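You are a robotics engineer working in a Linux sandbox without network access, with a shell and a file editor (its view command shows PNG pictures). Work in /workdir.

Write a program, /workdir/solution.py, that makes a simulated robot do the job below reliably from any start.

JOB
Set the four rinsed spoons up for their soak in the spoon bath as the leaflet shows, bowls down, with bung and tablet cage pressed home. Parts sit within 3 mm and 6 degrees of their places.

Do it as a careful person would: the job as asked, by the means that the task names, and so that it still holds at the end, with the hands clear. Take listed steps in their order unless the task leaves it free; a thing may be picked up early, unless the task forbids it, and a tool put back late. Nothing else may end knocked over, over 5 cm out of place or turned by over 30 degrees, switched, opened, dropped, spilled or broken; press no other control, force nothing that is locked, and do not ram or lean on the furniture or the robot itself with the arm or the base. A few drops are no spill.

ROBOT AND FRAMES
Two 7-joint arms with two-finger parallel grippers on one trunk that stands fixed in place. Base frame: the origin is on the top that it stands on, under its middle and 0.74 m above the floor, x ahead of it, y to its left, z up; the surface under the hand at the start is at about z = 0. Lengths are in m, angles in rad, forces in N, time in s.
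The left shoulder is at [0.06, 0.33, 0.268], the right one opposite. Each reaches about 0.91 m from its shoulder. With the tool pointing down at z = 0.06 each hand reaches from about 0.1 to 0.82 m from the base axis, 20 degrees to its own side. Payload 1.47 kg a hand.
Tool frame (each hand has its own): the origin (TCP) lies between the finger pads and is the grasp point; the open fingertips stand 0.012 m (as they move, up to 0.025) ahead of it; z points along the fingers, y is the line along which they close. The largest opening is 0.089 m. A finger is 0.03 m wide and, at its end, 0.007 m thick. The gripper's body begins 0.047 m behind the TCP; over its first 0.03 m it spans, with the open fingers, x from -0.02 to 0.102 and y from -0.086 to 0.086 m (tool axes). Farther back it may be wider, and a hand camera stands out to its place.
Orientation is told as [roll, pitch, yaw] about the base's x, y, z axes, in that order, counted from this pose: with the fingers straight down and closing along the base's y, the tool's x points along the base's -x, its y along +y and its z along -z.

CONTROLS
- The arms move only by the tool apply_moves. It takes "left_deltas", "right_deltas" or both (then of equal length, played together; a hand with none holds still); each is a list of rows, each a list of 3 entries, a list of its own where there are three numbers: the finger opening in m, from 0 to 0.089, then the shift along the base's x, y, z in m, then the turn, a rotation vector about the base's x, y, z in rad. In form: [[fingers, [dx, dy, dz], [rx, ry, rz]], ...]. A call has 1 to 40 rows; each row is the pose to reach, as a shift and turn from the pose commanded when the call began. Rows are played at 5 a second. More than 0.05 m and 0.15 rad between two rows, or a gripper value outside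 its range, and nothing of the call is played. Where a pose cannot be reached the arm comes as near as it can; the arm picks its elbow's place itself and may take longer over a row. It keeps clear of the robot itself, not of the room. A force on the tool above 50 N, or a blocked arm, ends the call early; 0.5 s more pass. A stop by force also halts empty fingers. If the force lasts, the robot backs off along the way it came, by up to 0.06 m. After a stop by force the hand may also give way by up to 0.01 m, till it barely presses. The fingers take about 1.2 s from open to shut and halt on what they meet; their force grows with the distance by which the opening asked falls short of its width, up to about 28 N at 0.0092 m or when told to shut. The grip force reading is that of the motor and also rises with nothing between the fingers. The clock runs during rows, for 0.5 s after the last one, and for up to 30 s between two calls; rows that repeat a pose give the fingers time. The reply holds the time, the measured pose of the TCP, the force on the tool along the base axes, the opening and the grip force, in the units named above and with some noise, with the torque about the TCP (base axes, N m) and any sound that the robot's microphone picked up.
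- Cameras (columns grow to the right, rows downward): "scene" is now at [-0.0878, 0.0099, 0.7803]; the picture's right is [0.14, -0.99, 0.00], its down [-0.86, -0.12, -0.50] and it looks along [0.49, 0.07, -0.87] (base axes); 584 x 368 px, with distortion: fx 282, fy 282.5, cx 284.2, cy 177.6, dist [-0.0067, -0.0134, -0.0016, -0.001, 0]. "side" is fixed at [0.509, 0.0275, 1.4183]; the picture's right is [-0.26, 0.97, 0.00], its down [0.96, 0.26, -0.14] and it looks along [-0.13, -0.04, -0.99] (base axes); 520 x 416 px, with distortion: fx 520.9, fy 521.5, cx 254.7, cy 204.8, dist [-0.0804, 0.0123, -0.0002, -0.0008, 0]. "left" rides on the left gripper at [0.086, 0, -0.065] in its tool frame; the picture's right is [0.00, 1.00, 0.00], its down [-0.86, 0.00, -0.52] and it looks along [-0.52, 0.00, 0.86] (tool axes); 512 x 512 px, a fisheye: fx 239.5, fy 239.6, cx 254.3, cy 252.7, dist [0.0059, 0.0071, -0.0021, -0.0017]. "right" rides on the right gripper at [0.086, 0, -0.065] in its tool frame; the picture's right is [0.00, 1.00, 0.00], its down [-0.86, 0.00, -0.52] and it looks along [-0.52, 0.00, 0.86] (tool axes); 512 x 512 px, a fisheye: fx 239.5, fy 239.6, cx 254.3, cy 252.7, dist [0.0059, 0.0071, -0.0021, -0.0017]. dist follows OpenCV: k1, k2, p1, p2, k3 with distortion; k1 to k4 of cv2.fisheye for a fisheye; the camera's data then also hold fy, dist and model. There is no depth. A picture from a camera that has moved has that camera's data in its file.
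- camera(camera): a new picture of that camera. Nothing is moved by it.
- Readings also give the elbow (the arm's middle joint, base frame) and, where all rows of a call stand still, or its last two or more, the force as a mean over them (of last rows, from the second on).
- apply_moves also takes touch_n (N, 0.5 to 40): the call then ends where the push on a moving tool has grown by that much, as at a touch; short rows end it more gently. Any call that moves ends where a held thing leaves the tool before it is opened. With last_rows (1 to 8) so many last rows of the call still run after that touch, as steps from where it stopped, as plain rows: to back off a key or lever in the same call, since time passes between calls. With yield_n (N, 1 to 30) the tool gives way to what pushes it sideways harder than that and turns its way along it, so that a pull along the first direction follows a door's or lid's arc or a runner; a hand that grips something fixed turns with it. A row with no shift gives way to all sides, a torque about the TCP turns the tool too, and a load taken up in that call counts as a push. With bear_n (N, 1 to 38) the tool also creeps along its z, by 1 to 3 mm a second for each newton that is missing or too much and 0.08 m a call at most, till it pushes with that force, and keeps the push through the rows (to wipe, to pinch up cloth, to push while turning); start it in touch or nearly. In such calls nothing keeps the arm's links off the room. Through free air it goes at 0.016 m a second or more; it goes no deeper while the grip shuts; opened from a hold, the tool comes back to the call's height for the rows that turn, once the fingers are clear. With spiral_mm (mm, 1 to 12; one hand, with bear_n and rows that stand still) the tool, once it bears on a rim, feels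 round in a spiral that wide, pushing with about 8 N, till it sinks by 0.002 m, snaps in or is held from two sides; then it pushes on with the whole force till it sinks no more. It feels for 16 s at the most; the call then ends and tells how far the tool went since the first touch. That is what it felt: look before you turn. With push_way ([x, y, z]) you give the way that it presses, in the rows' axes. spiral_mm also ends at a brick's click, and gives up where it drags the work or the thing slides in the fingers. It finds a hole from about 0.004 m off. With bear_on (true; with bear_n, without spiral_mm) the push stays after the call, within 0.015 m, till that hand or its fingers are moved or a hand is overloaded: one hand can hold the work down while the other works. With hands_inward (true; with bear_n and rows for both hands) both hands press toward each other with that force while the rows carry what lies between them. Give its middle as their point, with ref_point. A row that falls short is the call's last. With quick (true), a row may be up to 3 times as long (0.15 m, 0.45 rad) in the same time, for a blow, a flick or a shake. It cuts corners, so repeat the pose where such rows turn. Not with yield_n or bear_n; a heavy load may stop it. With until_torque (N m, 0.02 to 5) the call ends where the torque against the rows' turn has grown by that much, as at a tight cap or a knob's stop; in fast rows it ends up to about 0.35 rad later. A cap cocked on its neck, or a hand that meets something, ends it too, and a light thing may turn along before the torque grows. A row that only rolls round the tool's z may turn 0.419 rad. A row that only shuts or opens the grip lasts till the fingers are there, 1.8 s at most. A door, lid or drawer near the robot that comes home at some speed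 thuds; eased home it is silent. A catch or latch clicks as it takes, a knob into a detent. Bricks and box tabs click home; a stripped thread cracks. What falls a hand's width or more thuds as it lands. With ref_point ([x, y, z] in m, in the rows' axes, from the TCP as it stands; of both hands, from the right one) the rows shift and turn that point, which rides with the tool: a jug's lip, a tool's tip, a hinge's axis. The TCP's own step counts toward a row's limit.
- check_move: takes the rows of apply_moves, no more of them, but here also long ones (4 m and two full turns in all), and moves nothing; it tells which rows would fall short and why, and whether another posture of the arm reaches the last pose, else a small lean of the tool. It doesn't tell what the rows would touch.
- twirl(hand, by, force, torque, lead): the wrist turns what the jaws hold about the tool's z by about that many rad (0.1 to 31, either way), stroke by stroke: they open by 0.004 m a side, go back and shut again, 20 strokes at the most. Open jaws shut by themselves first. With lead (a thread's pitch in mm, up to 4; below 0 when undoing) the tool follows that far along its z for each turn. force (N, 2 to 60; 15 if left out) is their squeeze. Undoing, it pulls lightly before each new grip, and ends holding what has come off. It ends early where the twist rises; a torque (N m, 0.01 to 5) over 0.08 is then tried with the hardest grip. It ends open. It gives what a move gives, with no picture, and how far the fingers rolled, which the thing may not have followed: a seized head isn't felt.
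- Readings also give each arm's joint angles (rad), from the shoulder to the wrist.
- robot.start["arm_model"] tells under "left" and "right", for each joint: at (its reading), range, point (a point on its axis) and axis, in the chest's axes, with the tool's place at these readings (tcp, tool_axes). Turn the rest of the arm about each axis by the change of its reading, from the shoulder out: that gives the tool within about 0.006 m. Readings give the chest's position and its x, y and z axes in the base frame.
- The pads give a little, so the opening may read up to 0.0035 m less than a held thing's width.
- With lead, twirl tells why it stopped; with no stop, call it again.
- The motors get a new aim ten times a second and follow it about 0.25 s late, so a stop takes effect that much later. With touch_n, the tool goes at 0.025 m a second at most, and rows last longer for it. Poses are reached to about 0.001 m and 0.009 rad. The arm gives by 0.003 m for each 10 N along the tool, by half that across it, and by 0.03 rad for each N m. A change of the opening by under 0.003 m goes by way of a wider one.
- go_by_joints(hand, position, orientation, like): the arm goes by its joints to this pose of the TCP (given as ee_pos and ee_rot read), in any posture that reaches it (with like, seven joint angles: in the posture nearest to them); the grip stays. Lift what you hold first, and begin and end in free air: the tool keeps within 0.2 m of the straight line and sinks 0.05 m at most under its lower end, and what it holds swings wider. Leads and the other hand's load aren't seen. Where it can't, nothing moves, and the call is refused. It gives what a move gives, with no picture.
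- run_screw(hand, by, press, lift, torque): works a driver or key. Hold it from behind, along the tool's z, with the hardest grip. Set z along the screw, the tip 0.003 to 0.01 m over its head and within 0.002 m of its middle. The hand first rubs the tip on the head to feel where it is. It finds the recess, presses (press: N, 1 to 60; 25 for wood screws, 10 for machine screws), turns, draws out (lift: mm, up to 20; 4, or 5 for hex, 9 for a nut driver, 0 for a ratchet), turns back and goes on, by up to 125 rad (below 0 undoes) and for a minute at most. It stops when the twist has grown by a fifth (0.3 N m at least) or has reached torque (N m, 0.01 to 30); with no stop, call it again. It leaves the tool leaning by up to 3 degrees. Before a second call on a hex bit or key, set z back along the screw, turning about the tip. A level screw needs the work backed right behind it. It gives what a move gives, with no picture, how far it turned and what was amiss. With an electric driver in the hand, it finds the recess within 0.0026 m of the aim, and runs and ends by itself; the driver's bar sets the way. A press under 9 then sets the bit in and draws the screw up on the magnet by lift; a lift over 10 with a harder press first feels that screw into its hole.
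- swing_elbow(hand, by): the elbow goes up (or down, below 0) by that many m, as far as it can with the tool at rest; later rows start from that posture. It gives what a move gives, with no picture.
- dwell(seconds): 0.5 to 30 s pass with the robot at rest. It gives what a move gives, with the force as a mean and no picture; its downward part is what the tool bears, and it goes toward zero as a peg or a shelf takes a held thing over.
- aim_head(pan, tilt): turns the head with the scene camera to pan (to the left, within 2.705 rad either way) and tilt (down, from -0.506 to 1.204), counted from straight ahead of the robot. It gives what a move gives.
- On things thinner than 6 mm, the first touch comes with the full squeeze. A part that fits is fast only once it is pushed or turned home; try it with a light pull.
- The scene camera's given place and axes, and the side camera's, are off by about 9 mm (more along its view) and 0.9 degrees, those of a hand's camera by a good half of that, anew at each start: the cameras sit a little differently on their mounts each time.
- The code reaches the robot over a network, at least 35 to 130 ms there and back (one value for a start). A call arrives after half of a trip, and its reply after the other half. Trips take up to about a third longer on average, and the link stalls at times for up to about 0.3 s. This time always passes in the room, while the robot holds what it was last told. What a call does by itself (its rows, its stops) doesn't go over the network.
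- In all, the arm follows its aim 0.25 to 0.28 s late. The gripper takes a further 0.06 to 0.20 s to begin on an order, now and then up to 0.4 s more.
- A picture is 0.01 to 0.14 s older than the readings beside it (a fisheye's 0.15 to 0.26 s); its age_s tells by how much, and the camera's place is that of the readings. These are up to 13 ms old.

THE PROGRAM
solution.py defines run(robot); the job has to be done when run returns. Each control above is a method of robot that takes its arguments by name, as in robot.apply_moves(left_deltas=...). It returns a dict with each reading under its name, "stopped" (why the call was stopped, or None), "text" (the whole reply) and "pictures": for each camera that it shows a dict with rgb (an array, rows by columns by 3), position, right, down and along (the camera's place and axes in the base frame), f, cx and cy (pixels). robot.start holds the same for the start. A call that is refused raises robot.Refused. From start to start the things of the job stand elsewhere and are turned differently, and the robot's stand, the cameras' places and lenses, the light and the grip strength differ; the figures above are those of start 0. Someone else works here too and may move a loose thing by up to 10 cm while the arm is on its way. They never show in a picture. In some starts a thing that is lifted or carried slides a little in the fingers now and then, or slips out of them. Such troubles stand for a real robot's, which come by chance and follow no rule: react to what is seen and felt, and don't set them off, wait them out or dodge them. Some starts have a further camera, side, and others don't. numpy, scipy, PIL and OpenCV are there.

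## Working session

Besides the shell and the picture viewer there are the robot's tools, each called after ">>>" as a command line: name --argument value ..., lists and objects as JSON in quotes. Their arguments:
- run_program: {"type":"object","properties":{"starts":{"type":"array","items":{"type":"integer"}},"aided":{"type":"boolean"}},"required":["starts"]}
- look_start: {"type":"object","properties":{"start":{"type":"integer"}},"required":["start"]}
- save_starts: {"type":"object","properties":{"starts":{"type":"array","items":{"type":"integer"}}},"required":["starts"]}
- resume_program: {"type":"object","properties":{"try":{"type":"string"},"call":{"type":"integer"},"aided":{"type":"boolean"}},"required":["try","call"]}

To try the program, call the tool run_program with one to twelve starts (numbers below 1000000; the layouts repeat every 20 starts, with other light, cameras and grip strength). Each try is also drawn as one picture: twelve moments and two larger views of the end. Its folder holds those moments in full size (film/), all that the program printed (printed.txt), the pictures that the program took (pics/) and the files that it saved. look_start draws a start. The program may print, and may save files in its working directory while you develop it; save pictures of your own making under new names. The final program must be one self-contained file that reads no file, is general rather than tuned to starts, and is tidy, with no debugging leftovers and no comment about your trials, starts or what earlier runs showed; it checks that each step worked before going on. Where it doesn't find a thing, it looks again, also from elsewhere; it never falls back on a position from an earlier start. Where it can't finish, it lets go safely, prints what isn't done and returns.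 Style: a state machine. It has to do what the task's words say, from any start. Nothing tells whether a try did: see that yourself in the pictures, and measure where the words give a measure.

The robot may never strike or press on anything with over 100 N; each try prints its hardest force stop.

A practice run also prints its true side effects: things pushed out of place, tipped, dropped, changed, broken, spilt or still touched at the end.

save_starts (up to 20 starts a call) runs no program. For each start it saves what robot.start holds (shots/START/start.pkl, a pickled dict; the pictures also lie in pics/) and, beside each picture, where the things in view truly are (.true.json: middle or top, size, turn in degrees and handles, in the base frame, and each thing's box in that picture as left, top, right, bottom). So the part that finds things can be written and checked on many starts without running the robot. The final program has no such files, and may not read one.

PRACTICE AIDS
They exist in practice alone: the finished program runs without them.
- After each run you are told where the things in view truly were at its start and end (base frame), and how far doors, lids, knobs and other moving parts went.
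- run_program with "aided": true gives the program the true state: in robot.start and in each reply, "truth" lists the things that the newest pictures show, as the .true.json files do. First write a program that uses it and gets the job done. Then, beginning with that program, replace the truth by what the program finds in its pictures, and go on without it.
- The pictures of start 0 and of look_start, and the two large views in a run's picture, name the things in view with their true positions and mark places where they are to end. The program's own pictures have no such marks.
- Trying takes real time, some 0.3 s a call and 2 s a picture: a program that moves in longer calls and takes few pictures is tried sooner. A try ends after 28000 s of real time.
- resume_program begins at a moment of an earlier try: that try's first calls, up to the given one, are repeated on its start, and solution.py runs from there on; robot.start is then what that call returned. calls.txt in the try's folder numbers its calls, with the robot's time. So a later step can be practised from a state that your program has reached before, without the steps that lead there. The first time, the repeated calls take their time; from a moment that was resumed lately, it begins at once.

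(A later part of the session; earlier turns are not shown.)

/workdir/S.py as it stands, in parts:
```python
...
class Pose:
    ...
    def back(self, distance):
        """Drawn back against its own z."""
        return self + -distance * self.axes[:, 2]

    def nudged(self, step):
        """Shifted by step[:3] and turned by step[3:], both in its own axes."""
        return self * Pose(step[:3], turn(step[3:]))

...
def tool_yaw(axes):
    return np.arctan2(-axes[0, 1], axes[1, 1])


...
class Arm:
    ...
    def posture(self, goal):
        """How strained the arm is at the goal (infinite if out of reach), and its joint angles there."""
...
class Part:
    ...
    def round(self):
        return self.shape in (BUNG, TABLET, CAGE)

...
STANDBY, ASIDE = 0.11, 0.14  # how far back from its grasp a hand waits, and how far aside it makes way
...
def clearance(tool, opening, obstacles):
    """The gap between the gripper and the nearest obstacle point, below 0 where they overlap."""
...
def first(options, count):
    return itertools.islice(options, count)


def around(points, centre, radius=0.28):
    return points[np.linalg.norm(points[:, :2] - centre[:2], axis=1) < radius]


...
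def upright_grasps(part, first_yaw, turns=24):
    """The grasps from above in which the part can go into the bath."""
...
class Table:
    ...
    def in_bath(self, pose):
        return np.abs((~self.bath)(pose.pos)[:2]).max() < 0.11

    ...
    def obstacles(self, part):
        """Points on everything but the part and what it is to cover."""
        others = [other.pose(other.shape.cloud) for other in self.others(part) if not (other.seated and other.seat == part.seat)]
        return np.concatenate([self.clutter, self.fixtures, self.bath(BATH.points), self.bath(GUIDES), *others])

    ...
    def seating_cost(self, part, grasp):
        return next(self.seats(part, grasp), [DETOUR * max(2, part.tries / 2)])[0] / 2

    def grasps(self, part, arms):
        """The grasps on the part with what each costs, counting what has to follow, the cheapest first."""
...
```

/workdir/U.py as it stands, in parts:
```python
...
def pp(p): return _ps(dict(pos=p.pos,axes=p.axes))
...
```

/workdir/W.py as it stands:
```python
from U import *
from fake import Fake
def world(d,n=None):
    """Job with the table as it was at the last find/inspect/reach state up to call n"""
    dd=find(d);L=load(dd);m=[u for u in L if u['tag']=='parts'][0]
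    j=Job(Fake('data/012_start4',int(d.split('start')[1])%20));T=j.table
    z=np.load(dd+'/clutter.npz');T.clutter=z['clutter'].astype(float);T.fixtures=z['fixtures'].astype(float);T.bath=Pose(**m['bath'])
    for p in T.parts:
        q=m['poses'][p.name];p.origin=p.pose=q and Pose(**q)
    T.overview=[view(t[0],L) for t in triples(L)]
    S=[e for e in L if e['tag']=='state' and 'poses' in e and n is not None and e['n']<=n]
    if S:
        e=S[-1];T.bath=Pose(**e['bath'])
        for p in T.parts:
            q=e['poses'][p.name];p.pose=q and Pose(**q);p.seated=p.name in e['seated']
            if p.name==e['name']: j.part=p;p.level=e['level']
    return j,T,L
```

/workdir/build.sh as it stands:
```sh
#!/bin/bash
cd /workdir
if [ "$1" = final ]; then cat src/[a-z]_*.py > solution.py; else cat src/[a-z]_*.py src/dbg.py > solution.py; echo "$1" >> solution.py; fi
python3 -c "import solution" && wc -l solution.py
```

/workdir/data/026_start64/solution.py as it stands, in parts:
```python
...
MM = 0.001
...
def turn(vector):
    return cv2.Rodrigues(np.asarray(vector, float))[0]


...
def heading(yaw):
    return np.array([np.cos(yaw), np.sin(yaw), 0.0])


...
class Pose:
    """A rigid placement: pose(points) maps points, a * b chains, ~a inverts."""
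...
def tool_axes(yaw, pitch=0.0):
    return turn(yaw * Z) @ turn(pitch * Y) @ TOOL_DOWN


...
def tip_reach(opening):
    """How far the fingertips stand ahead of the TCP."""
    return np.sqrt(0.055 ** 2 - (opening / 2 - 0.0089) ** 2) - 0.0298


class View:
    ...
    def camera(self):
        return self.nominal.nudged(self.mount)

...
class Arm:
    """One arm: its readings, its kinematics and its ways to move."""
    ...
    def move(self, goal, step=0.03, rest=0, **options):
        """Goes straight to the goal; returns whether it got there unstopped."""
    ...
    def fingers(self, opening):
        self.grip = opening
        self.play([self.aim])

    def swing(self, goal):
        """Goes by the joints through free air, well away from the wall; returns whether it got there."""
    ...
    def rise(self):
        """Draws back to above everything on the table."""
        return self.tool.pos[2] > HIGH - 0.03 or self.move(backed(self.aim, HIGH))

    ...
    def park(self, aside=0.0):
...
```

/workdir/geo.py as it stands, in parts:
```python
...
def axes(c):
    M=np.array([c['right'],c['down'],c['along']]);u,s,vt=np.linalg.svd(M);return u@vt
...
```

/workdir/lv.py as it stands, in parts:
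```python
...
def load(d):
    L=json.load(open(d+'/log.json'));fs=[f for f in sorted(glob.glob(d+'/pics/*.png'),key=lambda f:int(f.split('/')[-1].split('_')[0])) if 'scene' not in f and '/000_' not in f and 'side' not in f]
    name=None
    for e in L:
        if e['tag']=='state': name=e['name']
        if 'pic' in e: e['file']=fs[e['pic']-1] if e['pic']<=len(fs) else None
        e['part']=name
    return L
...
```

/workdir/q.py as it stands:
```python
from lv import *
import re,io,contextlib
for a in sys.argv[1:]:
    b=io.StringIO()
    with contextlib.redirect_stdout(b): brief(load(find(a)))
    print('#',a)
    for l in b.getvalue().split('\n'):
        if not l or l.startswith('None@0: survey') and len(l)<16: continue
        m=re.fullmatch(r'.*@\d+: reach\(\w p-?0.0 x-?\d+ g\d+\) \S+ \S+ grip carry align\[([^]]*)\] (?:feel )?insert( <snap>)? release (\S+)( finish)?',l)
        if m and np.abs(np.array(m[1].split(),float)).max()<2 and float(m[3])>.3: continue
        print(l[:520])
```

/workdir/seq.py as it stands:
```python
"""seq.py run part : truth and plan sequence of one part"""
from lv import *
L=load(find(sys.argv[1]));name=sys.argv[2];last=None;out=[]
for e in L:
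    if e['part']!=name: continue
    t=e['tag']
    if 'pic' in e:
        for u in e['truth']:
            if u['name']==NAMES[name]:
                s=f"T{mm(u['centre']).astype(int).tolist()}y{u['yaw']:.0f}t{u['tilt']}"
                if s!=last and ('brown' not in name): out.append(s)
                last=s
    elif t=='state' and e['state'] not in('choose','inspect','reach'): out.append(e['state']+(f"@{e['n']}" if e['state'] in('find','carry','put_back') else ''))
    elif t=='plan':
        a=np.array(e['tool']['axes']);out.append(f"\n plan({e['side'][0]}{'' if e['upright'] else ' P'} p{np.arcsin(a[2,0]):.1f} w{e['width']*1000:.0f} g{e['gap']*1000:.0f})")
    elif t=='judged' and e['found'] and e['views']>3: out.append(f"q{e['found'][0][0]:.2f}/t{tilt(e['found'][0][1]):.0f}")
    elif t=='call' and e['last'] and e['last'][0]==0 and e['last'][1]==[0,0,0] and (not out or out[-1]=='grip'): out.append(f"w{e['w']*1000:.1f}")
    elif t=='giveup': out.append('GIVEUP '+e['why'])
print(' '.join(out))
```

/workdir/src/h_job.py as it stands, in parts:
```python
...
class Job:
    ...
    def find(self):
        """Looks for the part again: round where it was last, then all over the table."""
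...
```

```bash
cd /workdir; python3 - <<'EOF'
import cv2,numpy as np,glob
a=cv2.imread(glob.glob('data/026_start67/pics/000_scene.png')[0]);b=cv2.imread(glob.glob('data/026_start77/pics/000_scene.png')[0])
cv2.imwrite('/tmp/a.png',cv2.resize(np.hstack([a,b]),None,fx=1.5,fy=1.5))
EOF
cat U.py fake.py | head -90
```

```text
from T import *
from lv import load,find,NAMES,ps as _ps
def view(e,L):
    m=[u for u in L if u['tag']=='parts'][0]
    c=json.load(open(e['file'][:-4]+'.json'));c['rgb']=cv2.imread(e['file'])[:,:,::-1]
    v=View(c,Pose(e['pos'],e['axes']),e['w'],np.array(m['mounts'][e['side']])).mapped(Pose(-np.array(m['bias'][e['side']])));v.e=e;return v
def triples(L):
    P=[e for e in L if 'pic' in e and e['tag']=='survey'];out=[]
    for a,b,c in zip(P,P[1:],P[2:]):
        if abs(np.linalg.norm(np.subtract(a['pos'],b['pos']))-.04)<.005 and abs(np.linalg.norm(np.subtract(a['pos'],c['pos']))-.04)<.005 and a['side']==c['side']: out.append((a,b,c))
    return out
def pp(p): return _ps(dict(pos=p.pos,axes=p.axes))
SURVEYS=['016_start0']+['018_start%d'%k for k in (3,4,5,7,10,14,17,26)]
"""offline stand-in: kinematic robot that replays the pictures of a recorded survey"""
from T import *
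import S
class Fake:
    class Refused(Exception): pass
    def __init__(s,d,start):
        s.start=pickle.load(open(f'shots/{start}/start.pkl','rb'));s.state={k:v for k,v in s.start.items() if k.startswith(('left','right'))};s.P=pics(d);s.i=0
    def r(s): return dict(s.state,stopped=None,time=0,text='')
    def go_by_joints(s,hand,position,orientation,like):
        s.state[hand+'_ee_pos']=position;s.state[hand+'_ee_rot']=orientation;return s.r()
    def apply_moves(s,**k):
        for h in('left','right'):
            if h+'_deltas' in k:
                g,d,r=k[h+'_deltas'][-1];s.state[h+'_ee_pos']=(np.array(s.state[h+'_ee_pos'])+d).tolist();s.state[h+'_grip_width']=g
                s.state[h+'_ee_rot']=(Rotation.from_rotvec(r)*Rotation.from_euler('xyz',s.state[h+'_ee_rot'])).as_euler('xyz').tolist()
        return s.r()
    def dwell(s,seconds): return s.r()
    def check_move(s,**k): return dict(text='ok')
    def camera(s,camera):
        e=s.P[s.i];s.i+=1;c=json.load(open(e['file'][:-4]+'.json'));c['rgb']=cv2.imread(e['file'])[:,:,::-1];return dict(pictures={camera:c})
if __name__=='__main__':
    f=Fake(sys.argv[1],sys.argv[2]);j=Job(f);t=time.time();j.survey();print('survey',time.time()-t,len(j.clutter))
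    for p in j.parts:
        j.part=p;t=time.time();g=j.plan();tool=p.pose*g.hold;t1=time.time()
        j.travel(g.arm,tool.nudged([0,0,-.11,0,0,0]))
        print(p.name,p.pose.pos*1000,g.arm.side,'yaw %.2f pitch %.2f'%(tool_yaw(tool.axes),np.arcsin(tool.axes[2,0])),g.hold.pos*1000,g.opening,'gap %.1f'%(1000*clearance(tool,g.opening,j.obstacles())),'%.1f %.1f'%(t1-t,time.time()-t1))
        print('    seats',[(round(c,1),round(1000*clearance(q*g.hold,g.width+RELEASE_GAP,j.obstacles()),1)) for c,q in j.best_seats(g.arm,g.hold,g.width,j.obstacles())])
        j.grasp=g;j.held=~g.hold;t=time.time();fp=j.free_places();print('    free',(fp[0]*j.held).pos*1000,round(time.time()-t,1));j.held=None
        p.pose=p.seats(j.bath)[0];p.seated=True
```

View /tmp/a.png

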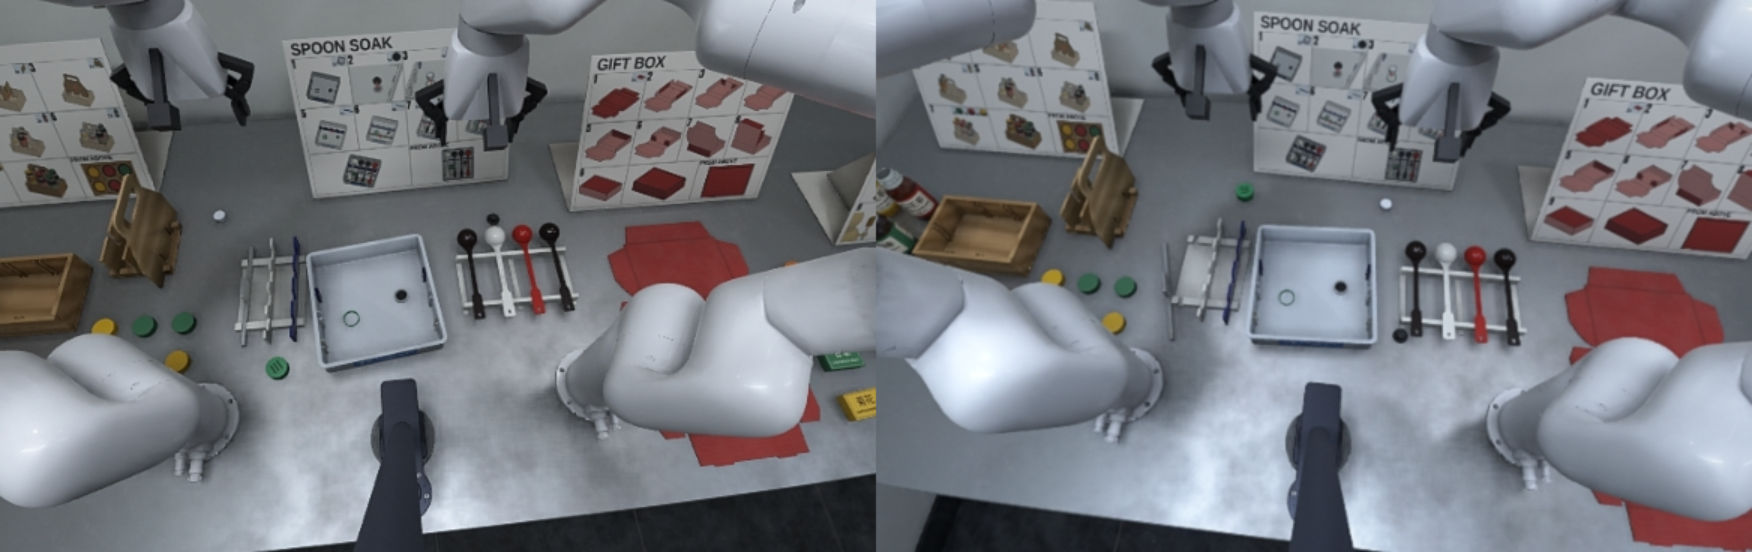

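```bash
cd /workdir; head -20 T.py; cat > tmp_a.py <<'EOF'
from W import *
j,T,L=world('026_start67',168)
p=j.part;print(p.name,pp(p.pose),p.level)
ob=T.obstacles(p)
for side in (0,1):
  arm=j.arms[side]
  for c,g in first(T.grasps(p,[arm]),5):
    t=p.pose*g.hold
    print(arm.side,'%.1f'%c,'yaw %.2f pitch %.2f'%(tool_yaw(t.axes),np.arcsin(t.axes[2,0])),'gap %.1f'%(1000*clearance(t,g.opening,ob)),'fix %.1f'%(1000*clearance(t,g.opening,T.fixtures)),'clut %.1f'%(1000*clearance(t,g.opening,T.clutter)),[round(arm.posture(t.back(b))[0],1) for b in (0,STANDBY)],round(T.seating_cost(p,g),1))
c=T.clutter;c=c[np.linalg.norm(c[:,:2]-p.pose.pos[:2],axis=1)<.13];print(len(c));print((c[np.argsort(-c[:,2])][::max(1,len(c)//20)]*1000).round())
L=load(find('018_start7'))
for e in L:
    if e['tag']=='plan' and e['part']=='tablet cage': a=np.array(e['tool']['axes']);print(e['side'],tool_yaw(a),np.arcsin(a[2,0]),e['gap'],e['hold']['pos'],e['opening'])
EOF
python3 tmp_a.py
```

```text
import sys,os,json,glob,time,pickle,numpy as np,cv2
np.set_printoptions(linewidth=200,suppress=True,precision=2)
src=''.join(open(f).read() for f in sorted(glob.glob('/workdir/src/[a-z]_*.py')))
open('/workdir/S.py','w').write(src)
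from S import *
from dat import pics
from mont import mont,enh,grid
RUNS=sorted(glob.glob('/workdir/data/01[01]_start*'))
def mkview(e,mounts):
    c=json.load(open(e['file'][:-4]+'.json'));c['rgb']=cv2.imread(e['file'])[:,:,::-1]
    v=View(c,Pose(e['pos'],e['axes']),e['w'],mounts[e['side']]);v.e=e;return v
def tpose(t):
    return Pose([*t['centre'][:2],t['foot_top_z'][0]],turn(np.radians(t['yaw'])*Z))
def truth0(P,name):
    for e in P:
        ts=[t for t in e['truth'] if t['name']==name]
        if ts: return ts
def draw(v,items,scale=2,box=None,mask=False):
    im=cv2.resize(enh(v.rgb[:,:,::-1]),None,fx=scale,fy=scale,interpolation=cv2.INTER_CUBIC)
    if mask:
tablet cage [137.2 207.7   0. ] y124.5 t0.0 True
left 6.0 yaw 1.87 pitch -0.20 gap 3.5 fix 22.2 clut 34.0 [np.float64(3.5), np.float64(0.3)] 0.2
left 6.1 yaw 2.13 pitch -0.20 gap 6.1 fix 25.6 clut 34.0 [np.float64(3.4), np.float64(0.3)] 0.1
left 6.1 yaw 1.87 pitch -0.20 gap 9.3 fix 25.8 clut 34.0 [np.float64(3.5), np.float64(0.3)] 0.1
left 6.2 yaw -0.22 pitch 0.40 gap 5.2 fix 17.0 clut 29.7 [np.float64(1.8), np.float64(1.2)] 1.0
left 6.2 yaw 1.87 pitch -0.20 gap 4.9 fix 20.6 clut 34.0 [np.float64(2.8), np.float64(0.3)] 0.2
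right 1.5 yaw 2.48 pitch 0.00 gap 8.8 fix 20.4 clut 34.0 [np.float64(0.2), np.float64(0.2)] 0.2
right 1.7 yaw 0.38 pitch 0.00 gap 9.7 fix 9.7 clut 27.9 [np.float64(0.2), np.float64(0.2)] 0.4
right 1.7 yaw -2.76 pitch 0.00 gap 9.7 fix 9.7 clut 27.9 [np.float64(0.2), np.float64(0.2)] 0.4
right 1.8 yaw 2.74 pitch 0.00 gap 6.5 fix 6.5 clut 31.4 [np.float64(0.2), np.float64(0.2)] 0.3
right 1.8 yaw -2.24 pitch 0.00 gap 7.4 fix 11.0 clut 24.4 [np.float64(0.2), np.float64(0.2)] 0.4
254
[[ 68. 285.  34.]
 [ 66. 282.  22.]
 [ 77. 283.  20.]
 [104. 289.  19.]
 [ 65. 277.  18.]
 [ 94. 305.  17.]
 [ 95. 310.  17.]
 [ 48. 279.  16.]
 [111. 331.  16.]
 [107. 333.  15.]
 [120. 298.  15.]
 [113. 295.  14.]
 [113. 291.  14.]
 [ 25. 271.  14.]
 [ 38. 275.  13.]
 [119. 315.  13.]
 [ 96. 318.  12.]
 [ 81. 267.  11.]
 [ 68. 287.  10.]
 [ 74. 270.   8.]
 [ 54. 274.   4.]
 [ 73. 277.   0.]]
right -1.263294967387049 0.39999999999999986 0.006038032937794924 [-0.009096294752891292, 0.0027454511008544844, 0.02981463233093559] 0.0545
left -1.263294967387049 0.39999999999999986 0.006038032937794924 [-0.009096294752891292, 0.0027454511008544844, 0.02981463233093559] 0.0545
```

```bash
cd /workdir; python3 seq.py 026_start77 bung | cut -c1-400; python3 q.py 018_start17 | head -3 | cut -c1-300; python3 lv.py 026_start77 101 125 | cut -c1-170
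```

```text
 plan(r p-0.2 w16 g-0) grip withdraw find@115 q0.61/t0 
 plan(l p0.2 w16 g0) grip withdraw find@168 q0.50/t0 q0.49/t0 q0.49/t0 
 plan(l p-0.2 w16 g0) grip withdraw find@402 q0.44/t169 q0.43/t167 q0.41/t172 
 plan(r P p0.0 w27 g-5) grip withdraw find@644 q0.41/t0 q0.42/t0 q0.39/t0 
 plan(l p0.2 w16 g-0) grip w15.2 carry@894 align insert release
# 018_start17
bung@101: reach(l p0.4 x1 g4) 0.42 0.45 grip withdraw find reach(r p-0.2 x0 g2) 0.66 0.53 grip withdraw find reach(l p0.2 x-1 g1) 0.31 0.33 grip withdraw find reach(l p-0.2 x0 g1) 0.64 0.52 grip withdraw find reach(r p0.2 x-1 g1) 0.30 0.33 grip withdraw find reach(r p0.4 x1 g4) 0.42 0.42 grip withdr
101 go_by r t120 [ 300.3 -499.8  360.2] [-0.0, 0.0, -1.9] w88.7 [0.  1.  0.3]
   sight tablet cage | 1.27 [474.7 196.2  -0.3] y19.6 t0.0 | 0.17 [237.7 450.8  -0.1] y165.0 t0.0 | 0.15 [237.5 381.   -0.3] y154.5 t0.0
   sight tablet | 1.32 [471.8 -96.1   0.1] y0.0 t0.0 | 0.29 [349.6 277.    1.2] y-0.0 t0.0 | 0.18 [215.  278.    0.2] y-0.0 t0.0
   sight bung | 0.59 [ 194.  -127.4    0.1] y-0.0 t0.0 | 0.24 [ 195.  -323.1    3.6] y0.0 t0.0 | 0.12 [ 363.5 -330.6   -0.4] y0.0 t0.0
   sight white spoon | 0.90 [ 283.3 -206.8   24.1] y0.1 t0.0 | 0.22 [229.5 176.7  -2.9] y177.7 t0.1 | 0.20 [245.4 159.2  24.1] y-179.7 t0.1
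   sight first brown spoon | 1.57 [ 283.  -151.8   22.6] y0.0 t0.1 | 1.47 [ 282.9 -317.    22.7] y0.0 t0.1 | 0.34 [ 285.3 -132.6   22.8] y-14.8 t0.0
   sight second brown spoon | 1.47 [ 282.9 -317.    22.7] y0.0 t0.1 | 0.24 [ 416.6 -363.5   23.1] y141.7 t0.0 | 0.20 [ 371.6 -243.3   23.3] y-100.7 t0.0
   sight red spoon | 1.59 [ 282.9 -262.    22.6] y0.0 t0.1 | 0.17 [ 169.2 -471.2   -0.7] y9.3 t0.0 | 0.13 [ 102.3 -419.8    0.2] y-171.5 t0.0
   sight weight bar | 1.01 [242.  301.8  -0.7] y18.2 t0.1 | 0.33 [372.9  60.7  12.4] y92.9 t0.2 | 0.33 [371.   29.8   0.7] y92.7 t0.3
   sight blue comb | 0.96 [284.3 181.3   3.3] y0.1 t0.1 | 0.41 [331.2 181.3   3.4] y-0.0 t0.0 | 0.34 [237.1 181.3   3.3] y0.1 t0.0
   sight white comb | 0.91 [284.5 226.2   3.8] y0.0 t0.1 | 0.53 [237.7 226.2   3.8] y0.0 t0.0 | 0.50 [331.7 226.2   3.9] y-0.0 t0.1
101 == choose None None
101 == reach bung [ 194.  -127.4    0. ] y-0.0 t0.0
102 check every row is in reach
103 check every row is in reach
104 check every row is in reach
   plan right [ 194.3 -122.4   33.7] [ 0.3  5.  33.7] gap -0
105 check every row is in reach
106 apply r t147 [198.  -84.1 220.2] [0.0, -0.21, -1.64] w26.0 [-0.1  0.7  0. ]
107 apply r t148 [ 194.  -101.4  139.9] [0.01, -0.2, -1.64] w26.0 [0.8 0.2 0.8]
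109 pic 33 r
   refine bung [ 193.8 -127.5   -0.1] y-0.1 t0.0 0.62
110 apply r t152 [ 194.6 -112.7   83.6] [0.01, -0.2, -1.64] w26.0 [ 0.1 -0.2  0.1] {'touch_n': 5}
112 pic 34 r
   refine bung [ 193.7 -127.6   -0.2] y-0.2 t0.0 0.51
112 == grip bung [ 193.7 -127.6   -0.2] y-0.2 t0.0
113 apply r t154 [ 194.8 -113.8   79.3] [-0.0, -0.2, -1.63] w26.0 [ 0.3  0.1 -0.8]
114 apply r t158 [ 194.6 -121.6   40.8] [0.0, -0.2, -1.63] w26.0 [-0.6  0.1 -0.7] {'touch_n': 4} stopped in row 12 (right hand)
114 == withdraw bung 
115 apply r t159 [ 195.2 -101.6  140.8] [0.0, -0.2, -1.63] w26.0 [-0.8  0.9 -0.6]
115 == find bung [ 193.7 -127.6   -0.2] y-0.2 t0.0
116 check every row is in reach
117 check every row is in reach
118 apply r t161 [ 196.2 -100.8  144.3] [0.0, -0.2, -1.63] w88.5 [0.5 1.2 0.7]
119 apply r t164 [ 205.7 -191.3  144.3] [0.0, 0.45, -0.98] w88.5 [ 0.7 -0.6  0.1]
121 pic 35 r
122 apply r t166 [ 257.8 -220.6  143.4] [0.0, 0.45, -0.98] w88.5 [ 0.  -0.1  0. ]
124 pic 36 r
125 apply r t169 [ 259.4 -160.2  144.4] [0.0, 0.45, -0.98] w88.5 [-1.4  0.   0.6]
```

```bash
cd /workdir; cat > tmp_a.py <<'EOF'
from U import *
L=load(find('026_start77'))
P=[e for e in L if 'pic' in e and e['part']=='bung' and e['tag']=='reach']
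print([(e['n'],e['side']) for e in P])
ims=[cv2.resize(enh(cv2.imread(e['file']))[100:420,96:416],None,fx=1.6,fy=1.6,interpolation=cv2.INTER_CUBIC) for e in (P[0],P[1],P[3],P[5],P[-2],P[-1])]
cv2.imwrite('/tmp/a.png',np.vstack([np.hstack(ims[:3]),np.hstack(ims[3:])]))
for e in L:
    if e['part']=='bung' and e['tag']=='plan': a=np.array(e['tool']['axes']);print(e['side'],np.array(e['tool']['pos'])*1000,round(tool_yaw(a),2),round(np.arcsin(a[2,0]),2),round(e['gap']*1000,1),e['opening'])
    if e['part']=='bung' and e['tag']=='call' and e['opt'].get('touch_n')==4 : print('   ',e['n'],np.array(e['pos'])*1000,np.array(e['T']),e['stop'] and e['stop'][:150])
EOF
python3 tmp_a.py
```

```text
[(109, 'right'), (112, 'right'), (162, 'left'), (165, 'left'), (396, 'left'), (399, 'left'), (638, 'right'), (641, 'right'), (887, 'left'), (890, 'left')]
right [ 194.3 -122.4   33.7] -1.63 -0.2 -0.3 0.0257
    114 [ 194.6 -121.6   40.8] [-0.  0. -0.] stopped in row 12 (right hand): the force on the tool changed by as much as was asked; the commanded pose now lies on the row's line, as far along as 
left [ 194.1 -122.9   35.2] 1.51 0.2 0.1 0.0257
    167 [ 195.5 -120.3   40.4] [-0. -0. -0.] stopped in row 12 (left hand): the force on the tool changed by as much as was asked; the commanded pose now lies on the row's line, as far along as t
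left [ 194.1 -122.8   35.2] -1.63 -0.2 0.1 0.0257
    401 [ 196.  -120.6   41.6] [-0. -0.  0.] stopped in row 12 (left hand): the force on the tool changed by as much as was asked; the commanded pose now lies on the row's line, as far along as t
right [ 193.7 -127.5   37.9] 1.73 0.0 -5.3 0.03514966685814427
    643 [ 193.8 -126.9   48.7] [-0. -0. -0.] stopped in row 8 (right hand): the force on the tool changed by as much as was asked; the commanded pose now lies on the row's line, as far along as t
left [ 188.3 -117.1   33.7] 2.03 0.2 -0.1 0.0337
    892 [ 190.9 -116.2   32.5] [0. 0. 0.] None
    909 [271.8  -7.   44.4] [ 0.  0. -0.] None
```

View /tmp/a.png

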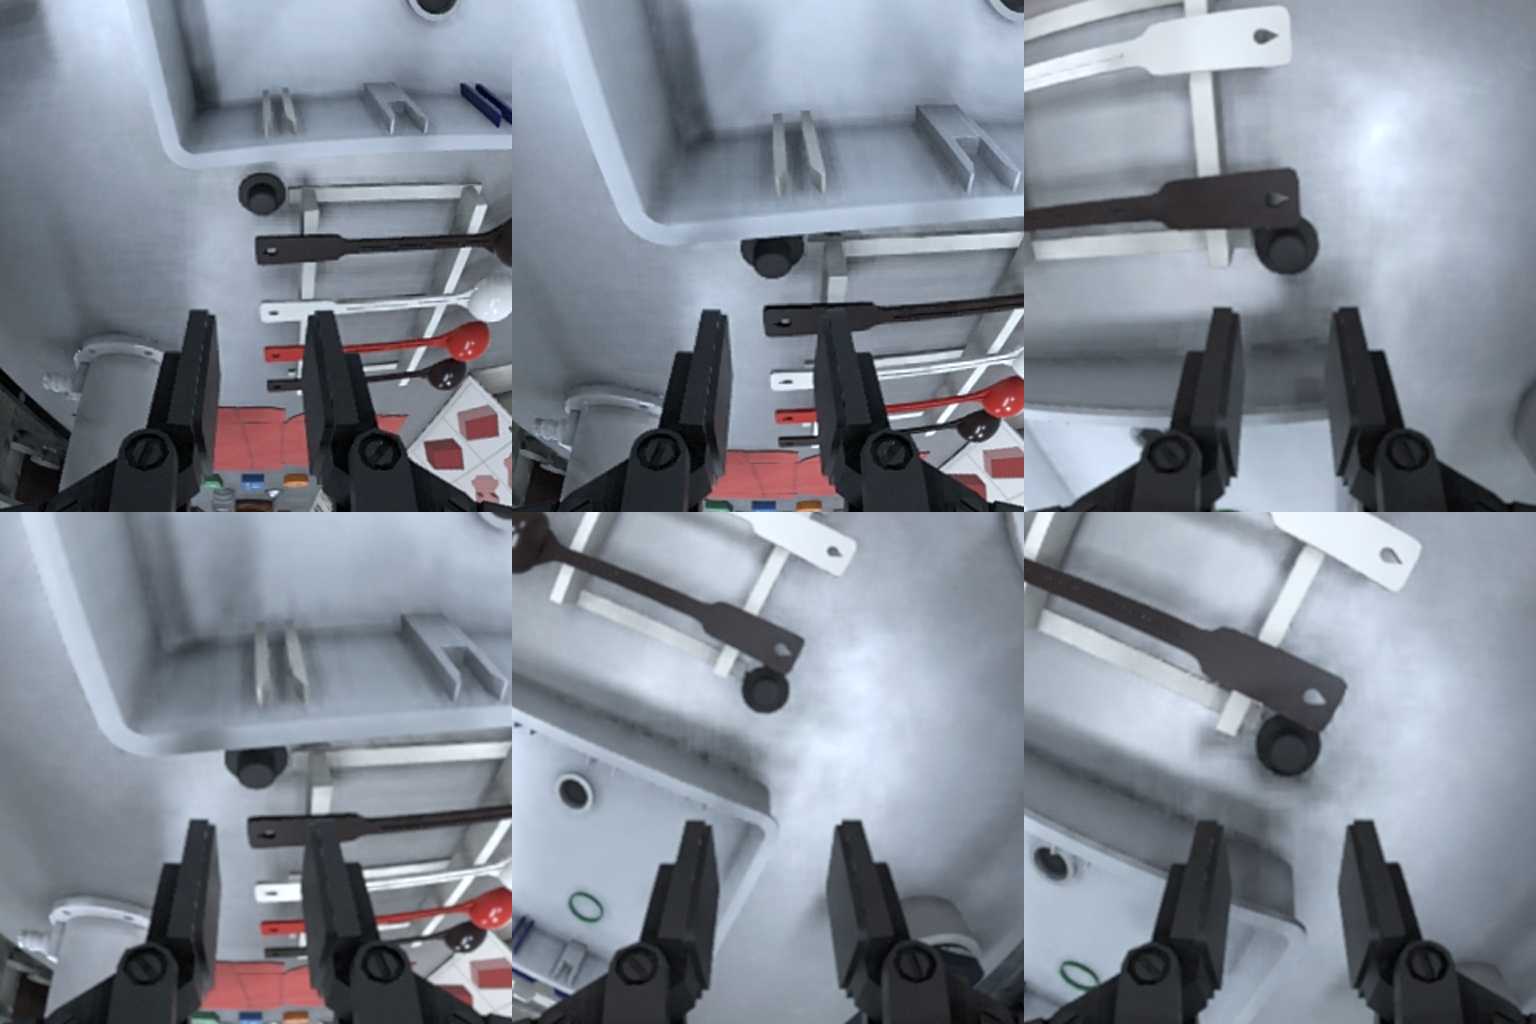

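```bash
cd /workdir; cat > tmp_probe.py <<'EOF'

def run(robot):
    L, R = Arm(robot, 'left'), Arm(robot, 'right')
    def truth(arm, name):
        r = robot.camera(camera='scene'); r2 = robot.camera(camera=arm.side)
        ts = [t for t in r['truth'] + r2['truth'] if t['name'] == name]
        return ts[0] if ts else None
    def show(t): return t and (t['centre'], t['yaw'], t['tilt'], t['foot_top_z'])
    def drag(arm, name, point, top, yaw, shift, force=4, step=0.004):
        arm.grip = 0.0
        tool = Pose([*point[:2], top], tool_axes(yaw)).back(tip_reach(0))
        arm.rise(); arm.swing(tool + 0.2 * Z); arm.move(tool + 0.02 * Z)
        before = truth(arm, name)
        arm.move(tool + -3 * MM * Z, 0.0015, touch_n=2); z0 = arm.tool.pos[2] - tool.pos[2]; t0 = arm.reply['time']
        arm.move(arm.aim + shift, step, bear_n=force)
        print(name, 'touch %.1f' % (z0 * 1000), 'end z %.1f' % ((arm.tool.pos[2] - tool.pos[2]) * 1000), 'F', arm.force, arm.reply['stopped'], 'dt %.1f' % (arm.reply['time'] - t0), 'moved', (arm.tool.pos - tool.pos).round(3))
        arm.move(arm.aim + 0.12 * Z)
        after = truth(arm, name); print('   ', show(before), '->', show(after))
        return after
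    L.park()
    t = drag(R, 'sterilising tablet', [0.472, -0.097], 0.0126, np.pi, np.array([0, -0.06, 0]))
    drag(R, 'sterilising tablet', np.array(t['centre']) + [0.019, 0, 0], 0.0126, np.pi, np.array([0.0, 0.06, 0]), 2)
    t = drag(R, 'drain bung', [0.194 - 0.002, -0.128 + 0.012], 0.0167, -np.pi / 2, np.array([-0.03, 0.005, 0]))
    # lay a spoon on the table
    R.rise(); R.grip = 0.026; tool = Pose([0.2965, -0.207, 0.023], tool_axes(np.pi)).back(tip_reach(0.009))
    R.swing(tool + 0.2 * Z); R.move(tool + 0.03 * Z); R.move(tool, 0.004, touch_n=4); R.fingers(0); R.move(R.aim + 0.08 * Z)
    R.move(Pose([0.47, -0.25, R.aim.pos[2]], tool_axes(-np.pi / 2))); R.move(R.aim + -0.105 * Z, 0.005, touch_n=3); R.fingers(0.03); R.move(R.aim + 0.15 * Z)
    t = truth(R, 'white dosing spoon'); print(show(t))
    ax = heading(np.radians(t['yaw']))
    t = drag(R, 'white dosing spoon', np.array(t['centre']) + 0.0 * ax, 0.003, np.pi, 0.06 * ax)
    ax = heading(np.radians(t['yaw']))
    t = drag(R, 'white dosing spoon', np.array(t['centre']) + 0.075 * ax, 0.022, np.pi, -0.06 * ax)
    ax = heading(np.radians(t['yaw']))
    t = drag(R, 'white dosing spoon', np.array(t['centre']) + 0.02 * ax, 0.003, np.pi, np.array([0.04, 0, 0]))
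    R.park()
    t = drag(L, 'tablet cage', [0.474, 0.195], 0.017, np.pi, np.array([0.03, 0.09, 0]))
    L.rise(); L.grip = 0.026; tool = Pose([0.284, 0.18, 0.02], tool_axes(np.pi)).back(tip_reach(0.005))
    L.swing(tool + 0.2 * Z); L.move(tool + 0.03 * Z); L.move(tool, 0.004, touch_n=4); L.fingers(0); L.move(L.aim + 0.08 * Z)
    L.move(Pose([0.47, 0.12, L.aim.pos[2]], tool_axes(np.pi / 2))); L.move(Pose(L.aim.pos - 0.07 * Z, turn(0.6 * Y) @ L.aim.axes), 0.005, touch_n=3); L.fingers(0.07); L.move(L.aim + 0.15 * Z)
    t = truth(L, 'blue comb'); print(show(t))
    t = drag(L, 'blue comb', t['centre'], 0.005, np.pi, np.array([0, -0.05, 0]))
    t = drag(L, 'blue comb', np.array(t['centre']) + [0, 0.07, 0], 0.005, np.pi, np.array([0.03, 0, 0]))
EOF
cat src/[a-z]_*.py tmp_probe.py > solution.py; python3 -c "import solution"; head -5 runs/026_start77/calls.txt
```

```text
1 2.3 s go_by_joints
2 4.4 s go_by_joints
3 5.4 s dwell
4 5.5 s camera
5 6.4 s apply_moves
```

>>> resume_program --try "026_start77" --call 1 --aided true

```text
start 77: the program ran to its end; ended at 177 s after 119 calls; force stops 0; side effects: none; picture: runs/027_start77/film.png
truly, at the start (base frame, m): spoon bath middle [0.265, 0.032, 0.026], turned -87.0 degrees; sterilising tablet middle [0.472, -0.097, 0.007], turned 83.0 degrees; blue comb middle [0.284, 0.18, 0.021], turned 0.0 degrees; white comb middle [0.284, 0.225, 0.021], turned 0.0 degrees; steel weight bar middle [0.242, 0.301, 0.019], turned 18.0 degrees; white dosing spoon middle [0.284, -0.207, 0.034], turned 0.0 degrees; brown dosing spoon middle [0.284, -0.317, 0.034], turned 0.0 degrees; brown dosing spoon middle [0.284, -0.152, 0.034], turned 0.0 degrees; red dosing spoon middle [0.284, -0.262, 0.034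], turned 0.0 degrees; drain bung middle [0.194, -0.128, 0.008], turned 107.0 degrees; tablet cage middle [0.474, 0.195, 0.009], turned -163.0 degrees; handle board middle [0.399, 0.435, 0.089], turned 0.0 degrees; spoon soak leaflet middle [0.624, -0.026, 0.133], turned -91.0 degrees; short divider middle [0.399, 0.475, 0.037], turned 0.0 degrees; green bottle cap middle [0.236, 0.38, 0.008], turned 90.0 degrees; short divider middle [0.399, 0.515, 0.037], turned 0.0 degrees
truly, at the end (base frame, m): spoon bath middle [0.265, 0.032, 0.026], turned -87.0 degrees; sterilising tablet middle [0.481, -0.119, 0.007], turned 81.0 degrees; blue comb middle [0.473, 0.113, 0.003], turned -89.0 degrees; white comb middle [0.284, 0.225, 0.021], turned 0.0 degrees; steel weight bar middle [0.242, 0.301, 0.019], turned 18.0 degrees; white dosing spoon middle [0.501, -0.278, 0.011], turned 93.0 degrees; brown dosing spoon middle [0.284, -0.317, 0.034], turned 0.0 degrees; brown dosing spoon middle [0.284, -0.152, 0.034], turned 0.0 degrees; red dosing spoon middle [0.284, -0.262, 0.034], turned 0.0 degrees; drain bung middle [0.194, -0.128, 0.008], turned 106.0 degrees; tablet cage middle [0.497, 0.23, 0.009], turned -166.0 degrees; spoon soak leaflet middle [0.634, -0.025, 0.133], turned -91.0 degrees; handle board middle [0.399, 0.435, 0.089], turned 0.0 degrees; short divider middle [0.399, 0.475, 0.037], turned 0.0 degrees; green bottle cap middle [0.236, 0.38, 0.008], turned 90.0 degrees; gift box leaflet middle [0.513, -0.59, 0.133], turned -90.0 degrees
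truly, parts that move: red gift box left lid wing turns from 90 (shut) to 0 (open) degrees: 0 at the start, 0 to 0 on the way, 0 at the end; red gift box lid turns from 90 (shut) to 0 (open) degrees: -0 at the start, -0 to -0 on the way, -0 at the end; red gift box left back ear turns from 90 (shut) to 0 (open) degrees: 0 at the start, 0 to 0 on the way, 0 at the end; red gift box left side turns from 90 (shut) to 0 (open) degrees: 0 at the start, 0 to 0 on the way, 0 at the end; red gift box lid flap turns from 90 (shut) to 0 (open) degrees: 0 at the start, 0 to 0 on the way, 0 at the end
sterilising tablet touch 0.3 end z -0.1 F [ 0.2 -1.6  3.3] None dt 3.8 moved [-0.001 -0.062 -0.   ]
    ([0.472, -0.097, 0.007], 83.0, 0, [0.0, 0.013]) -> ([0.476, -0.141, 0.007], 79.0, 0, [0.0, 0.013])
sterilising tablet touch 13.3 end z 2.3 F [-0.4 -0.4  0.2] None dt 3.7 moved [-0.     0.059  0.002]
    ([0.476, -0.141, 0.007], 79.0, 0, [0.0, 0.013]) -> ([0.476, -0.141, 0.007], 79.0, 0, [0.0, 0.013])
drain bung touch -0.3 end z -4.5 F [-0.1  0.1  0.6] None dt 2.2 moved [-0.03   0.006 -0.004]
    ([0.194, -0.128, 0.008], 107.0, 0, [0.0, 0.017]) -> ([0.194, -0.128, 0.008], 106.0, 0, [0.0, 0.017])
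([0.469, -0.263, 0.011], 90.0, 180, [-0.001, 0.022])
white dosing spoon touch 0.3 end z 0.1 F [-0.3 -1.9  4.4] None dt 3.7 moved [-0.001  0.06   0.   ]
    ([0.469, -0.263, 0.011], 90.0, 180, [-0.001, 0.022]) -> ([0.472, -0.223, 0.011], 90.0, 180, [-0.001, 0.022])
white dosing spoon touch -0.5 end z -0.3 F [0.2 2.4 4.6] None dt 3.8 moved [ 0.001 -0.06  -0.   ]
    ([0.472, -0.223, 0.011], 90.0, 180, [-0.001, 0.022]) -> ([0.474, -0.278, 0.011], 90.0, 180, [-0.001, 0.022])
white dosing spoon touch 0.1 end z 0.1 F [-1.  -0.5  4.2] None dt 2.8 moved [ 0.038 -0.     0.   ]
    ([0.474, -0.278, 0.011], 90.0, 180, [-0.001, 0.022]) -> ([0.501, -0.278, 0.011], 93.0, 180, [-0.001, 0.022])
tablet cage touch -0.3 end z -15.8 F [-1.   0.4 -0.2] None dt 5.4 moved [ 0.03   0.089 -0.016]
    ([0.474, 0.195, 0.009], -163.0, 0, [0.0, 0.017]) -> ([0.485, 0.222, 0.009], -163.0, 0, [0.0, 0.017])
([0.453, 0.119, 0.017], -90.0, 0, [0.0, 0.034])
blue comb touch 29.1 end z 9.8 F [-0.1 -0.1 -0.5] None dt 3.1 moved [ 0.005 -0.051  0.01 ]
    ([0.456, 0.119, 0.017], -90.0, 9, [0.0, 0.034]) -> ([0.447, 0.114, 0.003], -88.0, 90, [0.0, 0.005])
blue comb touch 0.0 end z -0.1 F [-0.8 -1.1  3.4] None dt 2.1 moved [ 0.03  -0.001 -0.   ]
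    ([0.447, 0.114, 0.003], -88.0, 90, [0.0, 0.005]) -> ([0.473, 0.113, 0.003], -89.0, 90, [0.0, 0.005])
```

```bash
cd /workdir; ./build.sh; cat > tmp_a.py <<'EOF'
from W import *
j,T,L=world('026_start77',101)
p=j.part;print(p.name,pp(p.pose),p.level)
ob=around(T.obstacles(p),p.pose.pos,.2)
def best(p,ob,xs,asides,gaps,turns=24,n=4):
    out=[]
    q=replace(p,holds=[(x,p.holds[0][1],p.holds[0][2]) for x in xs]+[(x,p.holds[-1][1],p.holds[0][2]) for x in xs])
    for g in upright_grasps(q,0,turns):
        if round((g.opening-g.width)*500) not in gaps: continue
        for s in asides:
            t=(p.pose*g.hold).nudged([0,s*MM,0,0,0,0])
            out.append((round(1000*clearance(t,g.opening,ob),1),round(g.cost,1),round(tool_yaw(t.axes),2),round(np.arcsin(t.axes[2,0]),2),s,round(g.opening*1000),((~t)(p.pose.pos)*1000).round().tolist()))
    return sorted(out,key=lambda o:-o[0]+.01*o[1])[:n]
if __name__=='__main__':
  for a in (((0,-7,7),(0,),(5,9)),((0,-7,7),(0,-2.5,2.5),(5,9)),((0,-7,7,-11,11),(0,),(5,9)),((0,-7,7,-11,11),(0,-2.5,2.5),(5,9)),((0,-7,7,-11,11),(0,-2.5,2.5),(5,9),48)):
    print(a)
    for o in best(p,ob,*a): print('   ',o)
EOF
python3 tmp_a.py
```

```text
1743 solution.py
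bung [ 194.  -127.4    0. ] y-0.0 t0.0 True
((0, -7, 7), (0,), (5, 9))
    (np.float32(0.3), 1.4, np.float64(-1.05), np.float64(0.0), 0, 34, [-7.0, 0.0, 34.0])
    (np.float32(0.3), 1.4, np.float64(2.09), np.float64(0.0), 0, 34, [7.0, -0.0, 34.0])
    (np.float32(0.3), 1.7, np.float64(-1.05), np.float64(0.0), 0, 34, [-7.0, 0.0, 36.0])
    (np.float32(0.3), 1.7, np.float64(2.09), np.float64(0.0), 0, 34, [7.0, -0.0, 36.0])
((0, -7, 7), (0, -2.5, 2.5), (5, 9))
    (np.float32(2.6), 2.7, np.float64(-1.57), np.float64(-0.2), -2.5, 26, [-5.0, 3.0, 37.0])
    (np.float32(2.6), 2.7, np.float64(1.57), np.float64(0.2), 2.5, 26, [5.0, -3.0, 37.0])
    (np.float32(2.6), 2.9, np.float64(-1.57), np.float64(-0.38), -2.5, 26, [-3.0, 3.0, 36.0])
    (np.float32(2.6), 3.0, np.float64(1.57), np.float64(0.4), 2.5, 26, [3.0, -3.0, 36.0])
((0, -7, 7, -11, 11), (0,), (5, 9))
    (np.float32(3.8), 2.5, np.float64(-1.05), np.float64(0.0), 0, 34, [-11.0, 0.0, 36.0])
    (np.float32(3.8), 2.5, np.float64(2.09), np.float64(0.0), 0, 34, [11.0, 0.0, 36.0])
    (np.float32(3.4), 2.9, np.float64(-1.05), np.float64(0.0), 0, 26, [-11.0, 0.0, 36.0])
    (np.float32(3.4), 2.9, np.float64(2.09), np.float64(0.0), 0, 26, [11.0, 0.0, 36.0])
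((0, -7, 7, -11, 11), (0, -2.5, 2.5), (5, 9))
    (np.float32(3.8), 2.5, np.float64(-1.05), np.float64(0.0), 0, 34, [-11.0, 0.0, 36.0])
    (np.float32(3.8), 2.5, np.float64(-1.05), np.float64(0.0), -2.5, 34, [-11.0, 2.0, 36.0])
    (np.float32(3.8), 2.5, np.float64(-1.05), np.float64(0.0), 2.5, 34, [-11.0, -3.0, 36.0])
    (np.float32(3.8), 2.5, np.float64(2.09), np.float64(0.0), 0, 34, [11.0, 0.0, 36.0])
((0, -7, 7, -11, 11), (0, -2.5, 2.5), (5, 9), 48)
    (np.float32(3.8), 2.5, np.float64(-1.05), np.float64(0.0), 0, 34, [-11.0, 0.0, 36.0])
    (np.float32(3.8), 2.5, np.float64(-1.05), np.float64(0.0), -2.5, 34, [-11.0, 2.0, 36.0])
    (np.float32(3.8), 2.5, np.float64(-1.05), np.float64(0.0), 2.5, 34, [-11.0, -3.0, 36.0])
    (np.float32(3.8), 2.5, np.float64(2.09), np.float64(0.0), 0, 34, [11.0, 0.0, 36.0])
```

```bash
cd /workdir; cat > t_tight.py <<'EOF'
from W import *
rng=np.random.default_rng(0)
def bestgap(p,ob,xs,asides):
    q=replace(p,holds=[(x,tips,w) for x in xs for tips,w in sorted({h[1:] for h in p.holds})])
    G=sorted(upright_grasps(q,0,24),key=lambda g:g.cost);b=-99
    for g in G:
        for s in (asides if g.opening-g.width<.011 else (0,)):
            b=max(b,1000*clearance((p.pose*g.hold).nudged([0,s*MM,0,0,0,0]),g.opening,ob))
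            if b>3: return b
    return b
R={}
for run in ('026_start77','026_start67','026_start65','026_start72','026_start75'):
    j,T,L=world(run,101)
    for p,r in zip(T.parts[:3],(13.6,11,18.3)):
        ob=T.obstacles(p);tree=cKDTree(ob[:,:2]);home=p.pose;n=0
        while n<40:
            c=np.array([rng.uniform(.14,.56),rng.uniform(-.42,.42),0]);d=tree.query(c[:2])[0]*1000-r
            if not 0<d<20 or T.in_bath(Pose(c)): continue
            n+=1;p.pose=Pose(c);o=around(ob,c,.17)
            a=bestgap(p,o,(0,-7,7),(0,))
            res=[a]*4 if a>3 else [a,bestgap(p,o,(0,-7,7),(0,-2.5,2.5)),bestgap(p,o,(0,-7,7,-11,11),(0,)),bestgap(p,o,(0,-7,7,-11,11),(0,-2.5,2.5))]
            R.setdefault(p.name,[]).append(res)
            if a<1.5: print(run,p.name,(c*1000).round(),round(d),np.round(res,1),flush=True)
        p.pose=home
for k,v in R.items(): print(k,(np.array(v)<1.5).mean(0),(np.array(v)<0).mean(0))
EOF
time python3 t_tight.py
```

```text
026_start77 bung [ 530. -364.    0.] 3 [0.1 2.1 2.2 2.2]
026_start77 bung [ 192. -178.    0.] 2 [0.5 0.5 0.5 0.5]
026_start77 bung [ 544. -359.    0.] 6 [1.3 2.8 2.4 3.8]
026_start77 tablet [ 248. -289.    0.] 11 [-1.8  0.7 -1.7  0.7]
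026_start77 tablet [200. 209.   0.] 1 [-7.1 -7.1 -6.  -6. ]
026_start77 tablet [ 548. -360.    0.] 8 [0.8 1.  3.  3. ]
026_start77 tablet [ 204. -230.    0.] 0 [-8.  -7.3 -8.  -7.3]
026_start77 tablet [330. 296.   0.] 1 [0.8 1.6 2.5 2.6]
026_start77 tablet [553. -60.   0.] 1 [-1.3 -0.8 -1.3 -0.8]
026_start77 tablet [551. -68.   0.] 3 [-5.  -3.7 -5.  -3.7]
026_start77 tablet [197. 208.   0.] 4 [-6.4 -5.5 -5.  -4.5]
026_start67 bung [ 523. -291.    0.] 1 [-1.2 -0.4  0.2  1.1]
026_start67 bung [ 175. -293.    0.] 5 [0.8 2.2 4.4 4.4]
026_start67 bung [ 547. -366.    0.] 4 [-2.4 -2.4 -2.4 -2.4]
026_start67 tablet [518. 123.   0.] 10 [0.9 1.1 0.9 1.1]
026_start67 tablet [ 243. -228.    0.] 4 [-3.9 -2.9 -3.9 -2.9]
026_start67 tablet [ 189. -233.    0.] 4 [-2.1 -0.  -2.1 -0. ]
026_start67 tablet [ 290. -189.    0.] 3 [-0.7  0.7 -0.7  0.7]
026_start67 tablet [ 539. -243.    0.] 0 [-6.1 -5.2 -5.8 -5.2]
026_start67 tablet [ 524. -290.    0.] 3 [-1.7 -1.7 -0.1  1. ]
026_start67 tablet [ 273. -130.    0.] 1 [-0.4 -0.4 -0.4 -0.4]
026_start67 tablet [370. 252.   0.] 2 [-5.7 -5.2 -3.3 -3.3]
026_start67 tablet [ 244. -172.    0.] 4 [-3.1 -2.4 -3.1 -2.4]
026_start67 tablet [167. 212.   0.] 1 [-1.3 -1.3 -1.3 -1.3]
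026_start67 tablet cage [ 504. -307.    0.] 14 [1.4 3.7 1.8 3.7]
026_start67 tablet cage [ 552. -303.    0.] 18 [-3.7 -1.2 -3.7 -1.2]
026_start65 bung [322. 260.   0.] 0 [-1.4 -1.2 -0.4  1.7]
026_start65 tablet [ 515. -333.    0.] 0 [-0.4  1.1  3.   3. ]
026_start65 tablet [308. -66.   0.] 1 [-2.4 -2.4 -2.4 -2.4]
026_start65 tablet [207. -81.   0.] 5 [-0.9 -0.7  2.8  2.9]
026_start65 tablet cage [ 486. -245.    0.] 8 [-0.7 -0.4  2.5  2.5]
026_start65 tablet cage [ 194. -183.    0.] 1 [-8.4 -6.7 -8.4 -6.7]
026_start65 tablet cage [246. -79.   0.] 1 [-4.8 -4.8 -4.8 -4.6]
026_start72 bung [241. 252.   0.] 2 [-0.6  1.9 -0.6  1.9]
026_start72 bung [426. 202.   0.] 4 [0.1 2.6 0.1 2.6]
026_start72 tablet [274. 418.   0.] 4 [1.2 1.2 1.8 1.8]
026_start75 bung [ 349. -330.    0.] 0 [-1.9 -0.9 -1.9 -0.9]
026_start75 bung [ 352. -279.    0.] 2 [-2.3 -1.2 -1.5 -1.2]
026_start75 bung [ 387. -405.    0.] 3 [1.  1.6 4.1 4.1]
026_start75 tablet [ 234. -227.    0.] 4 [1.3 1.3 1.3 1.3]
026_start75 tablet [419. 237.   0.] 1 [1.2 1.2 4.3 4.3]
026_start75 tablet [ 346. -286.    0.] 9 [-3.5 -2.7 -3.5 -2.7]
bung [0.1 0.  0.  0. ] [0. 0. 0. 0.]
tablet [0.1 0.1 0.1 0.1] [0.1 0.1 0.1 0.1]
tablet cage [0. 0. 0. 0.] [0. 0. 0. 0.]
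real	3m28.913s
user	3m28.916s
sys	0m0.056s
```

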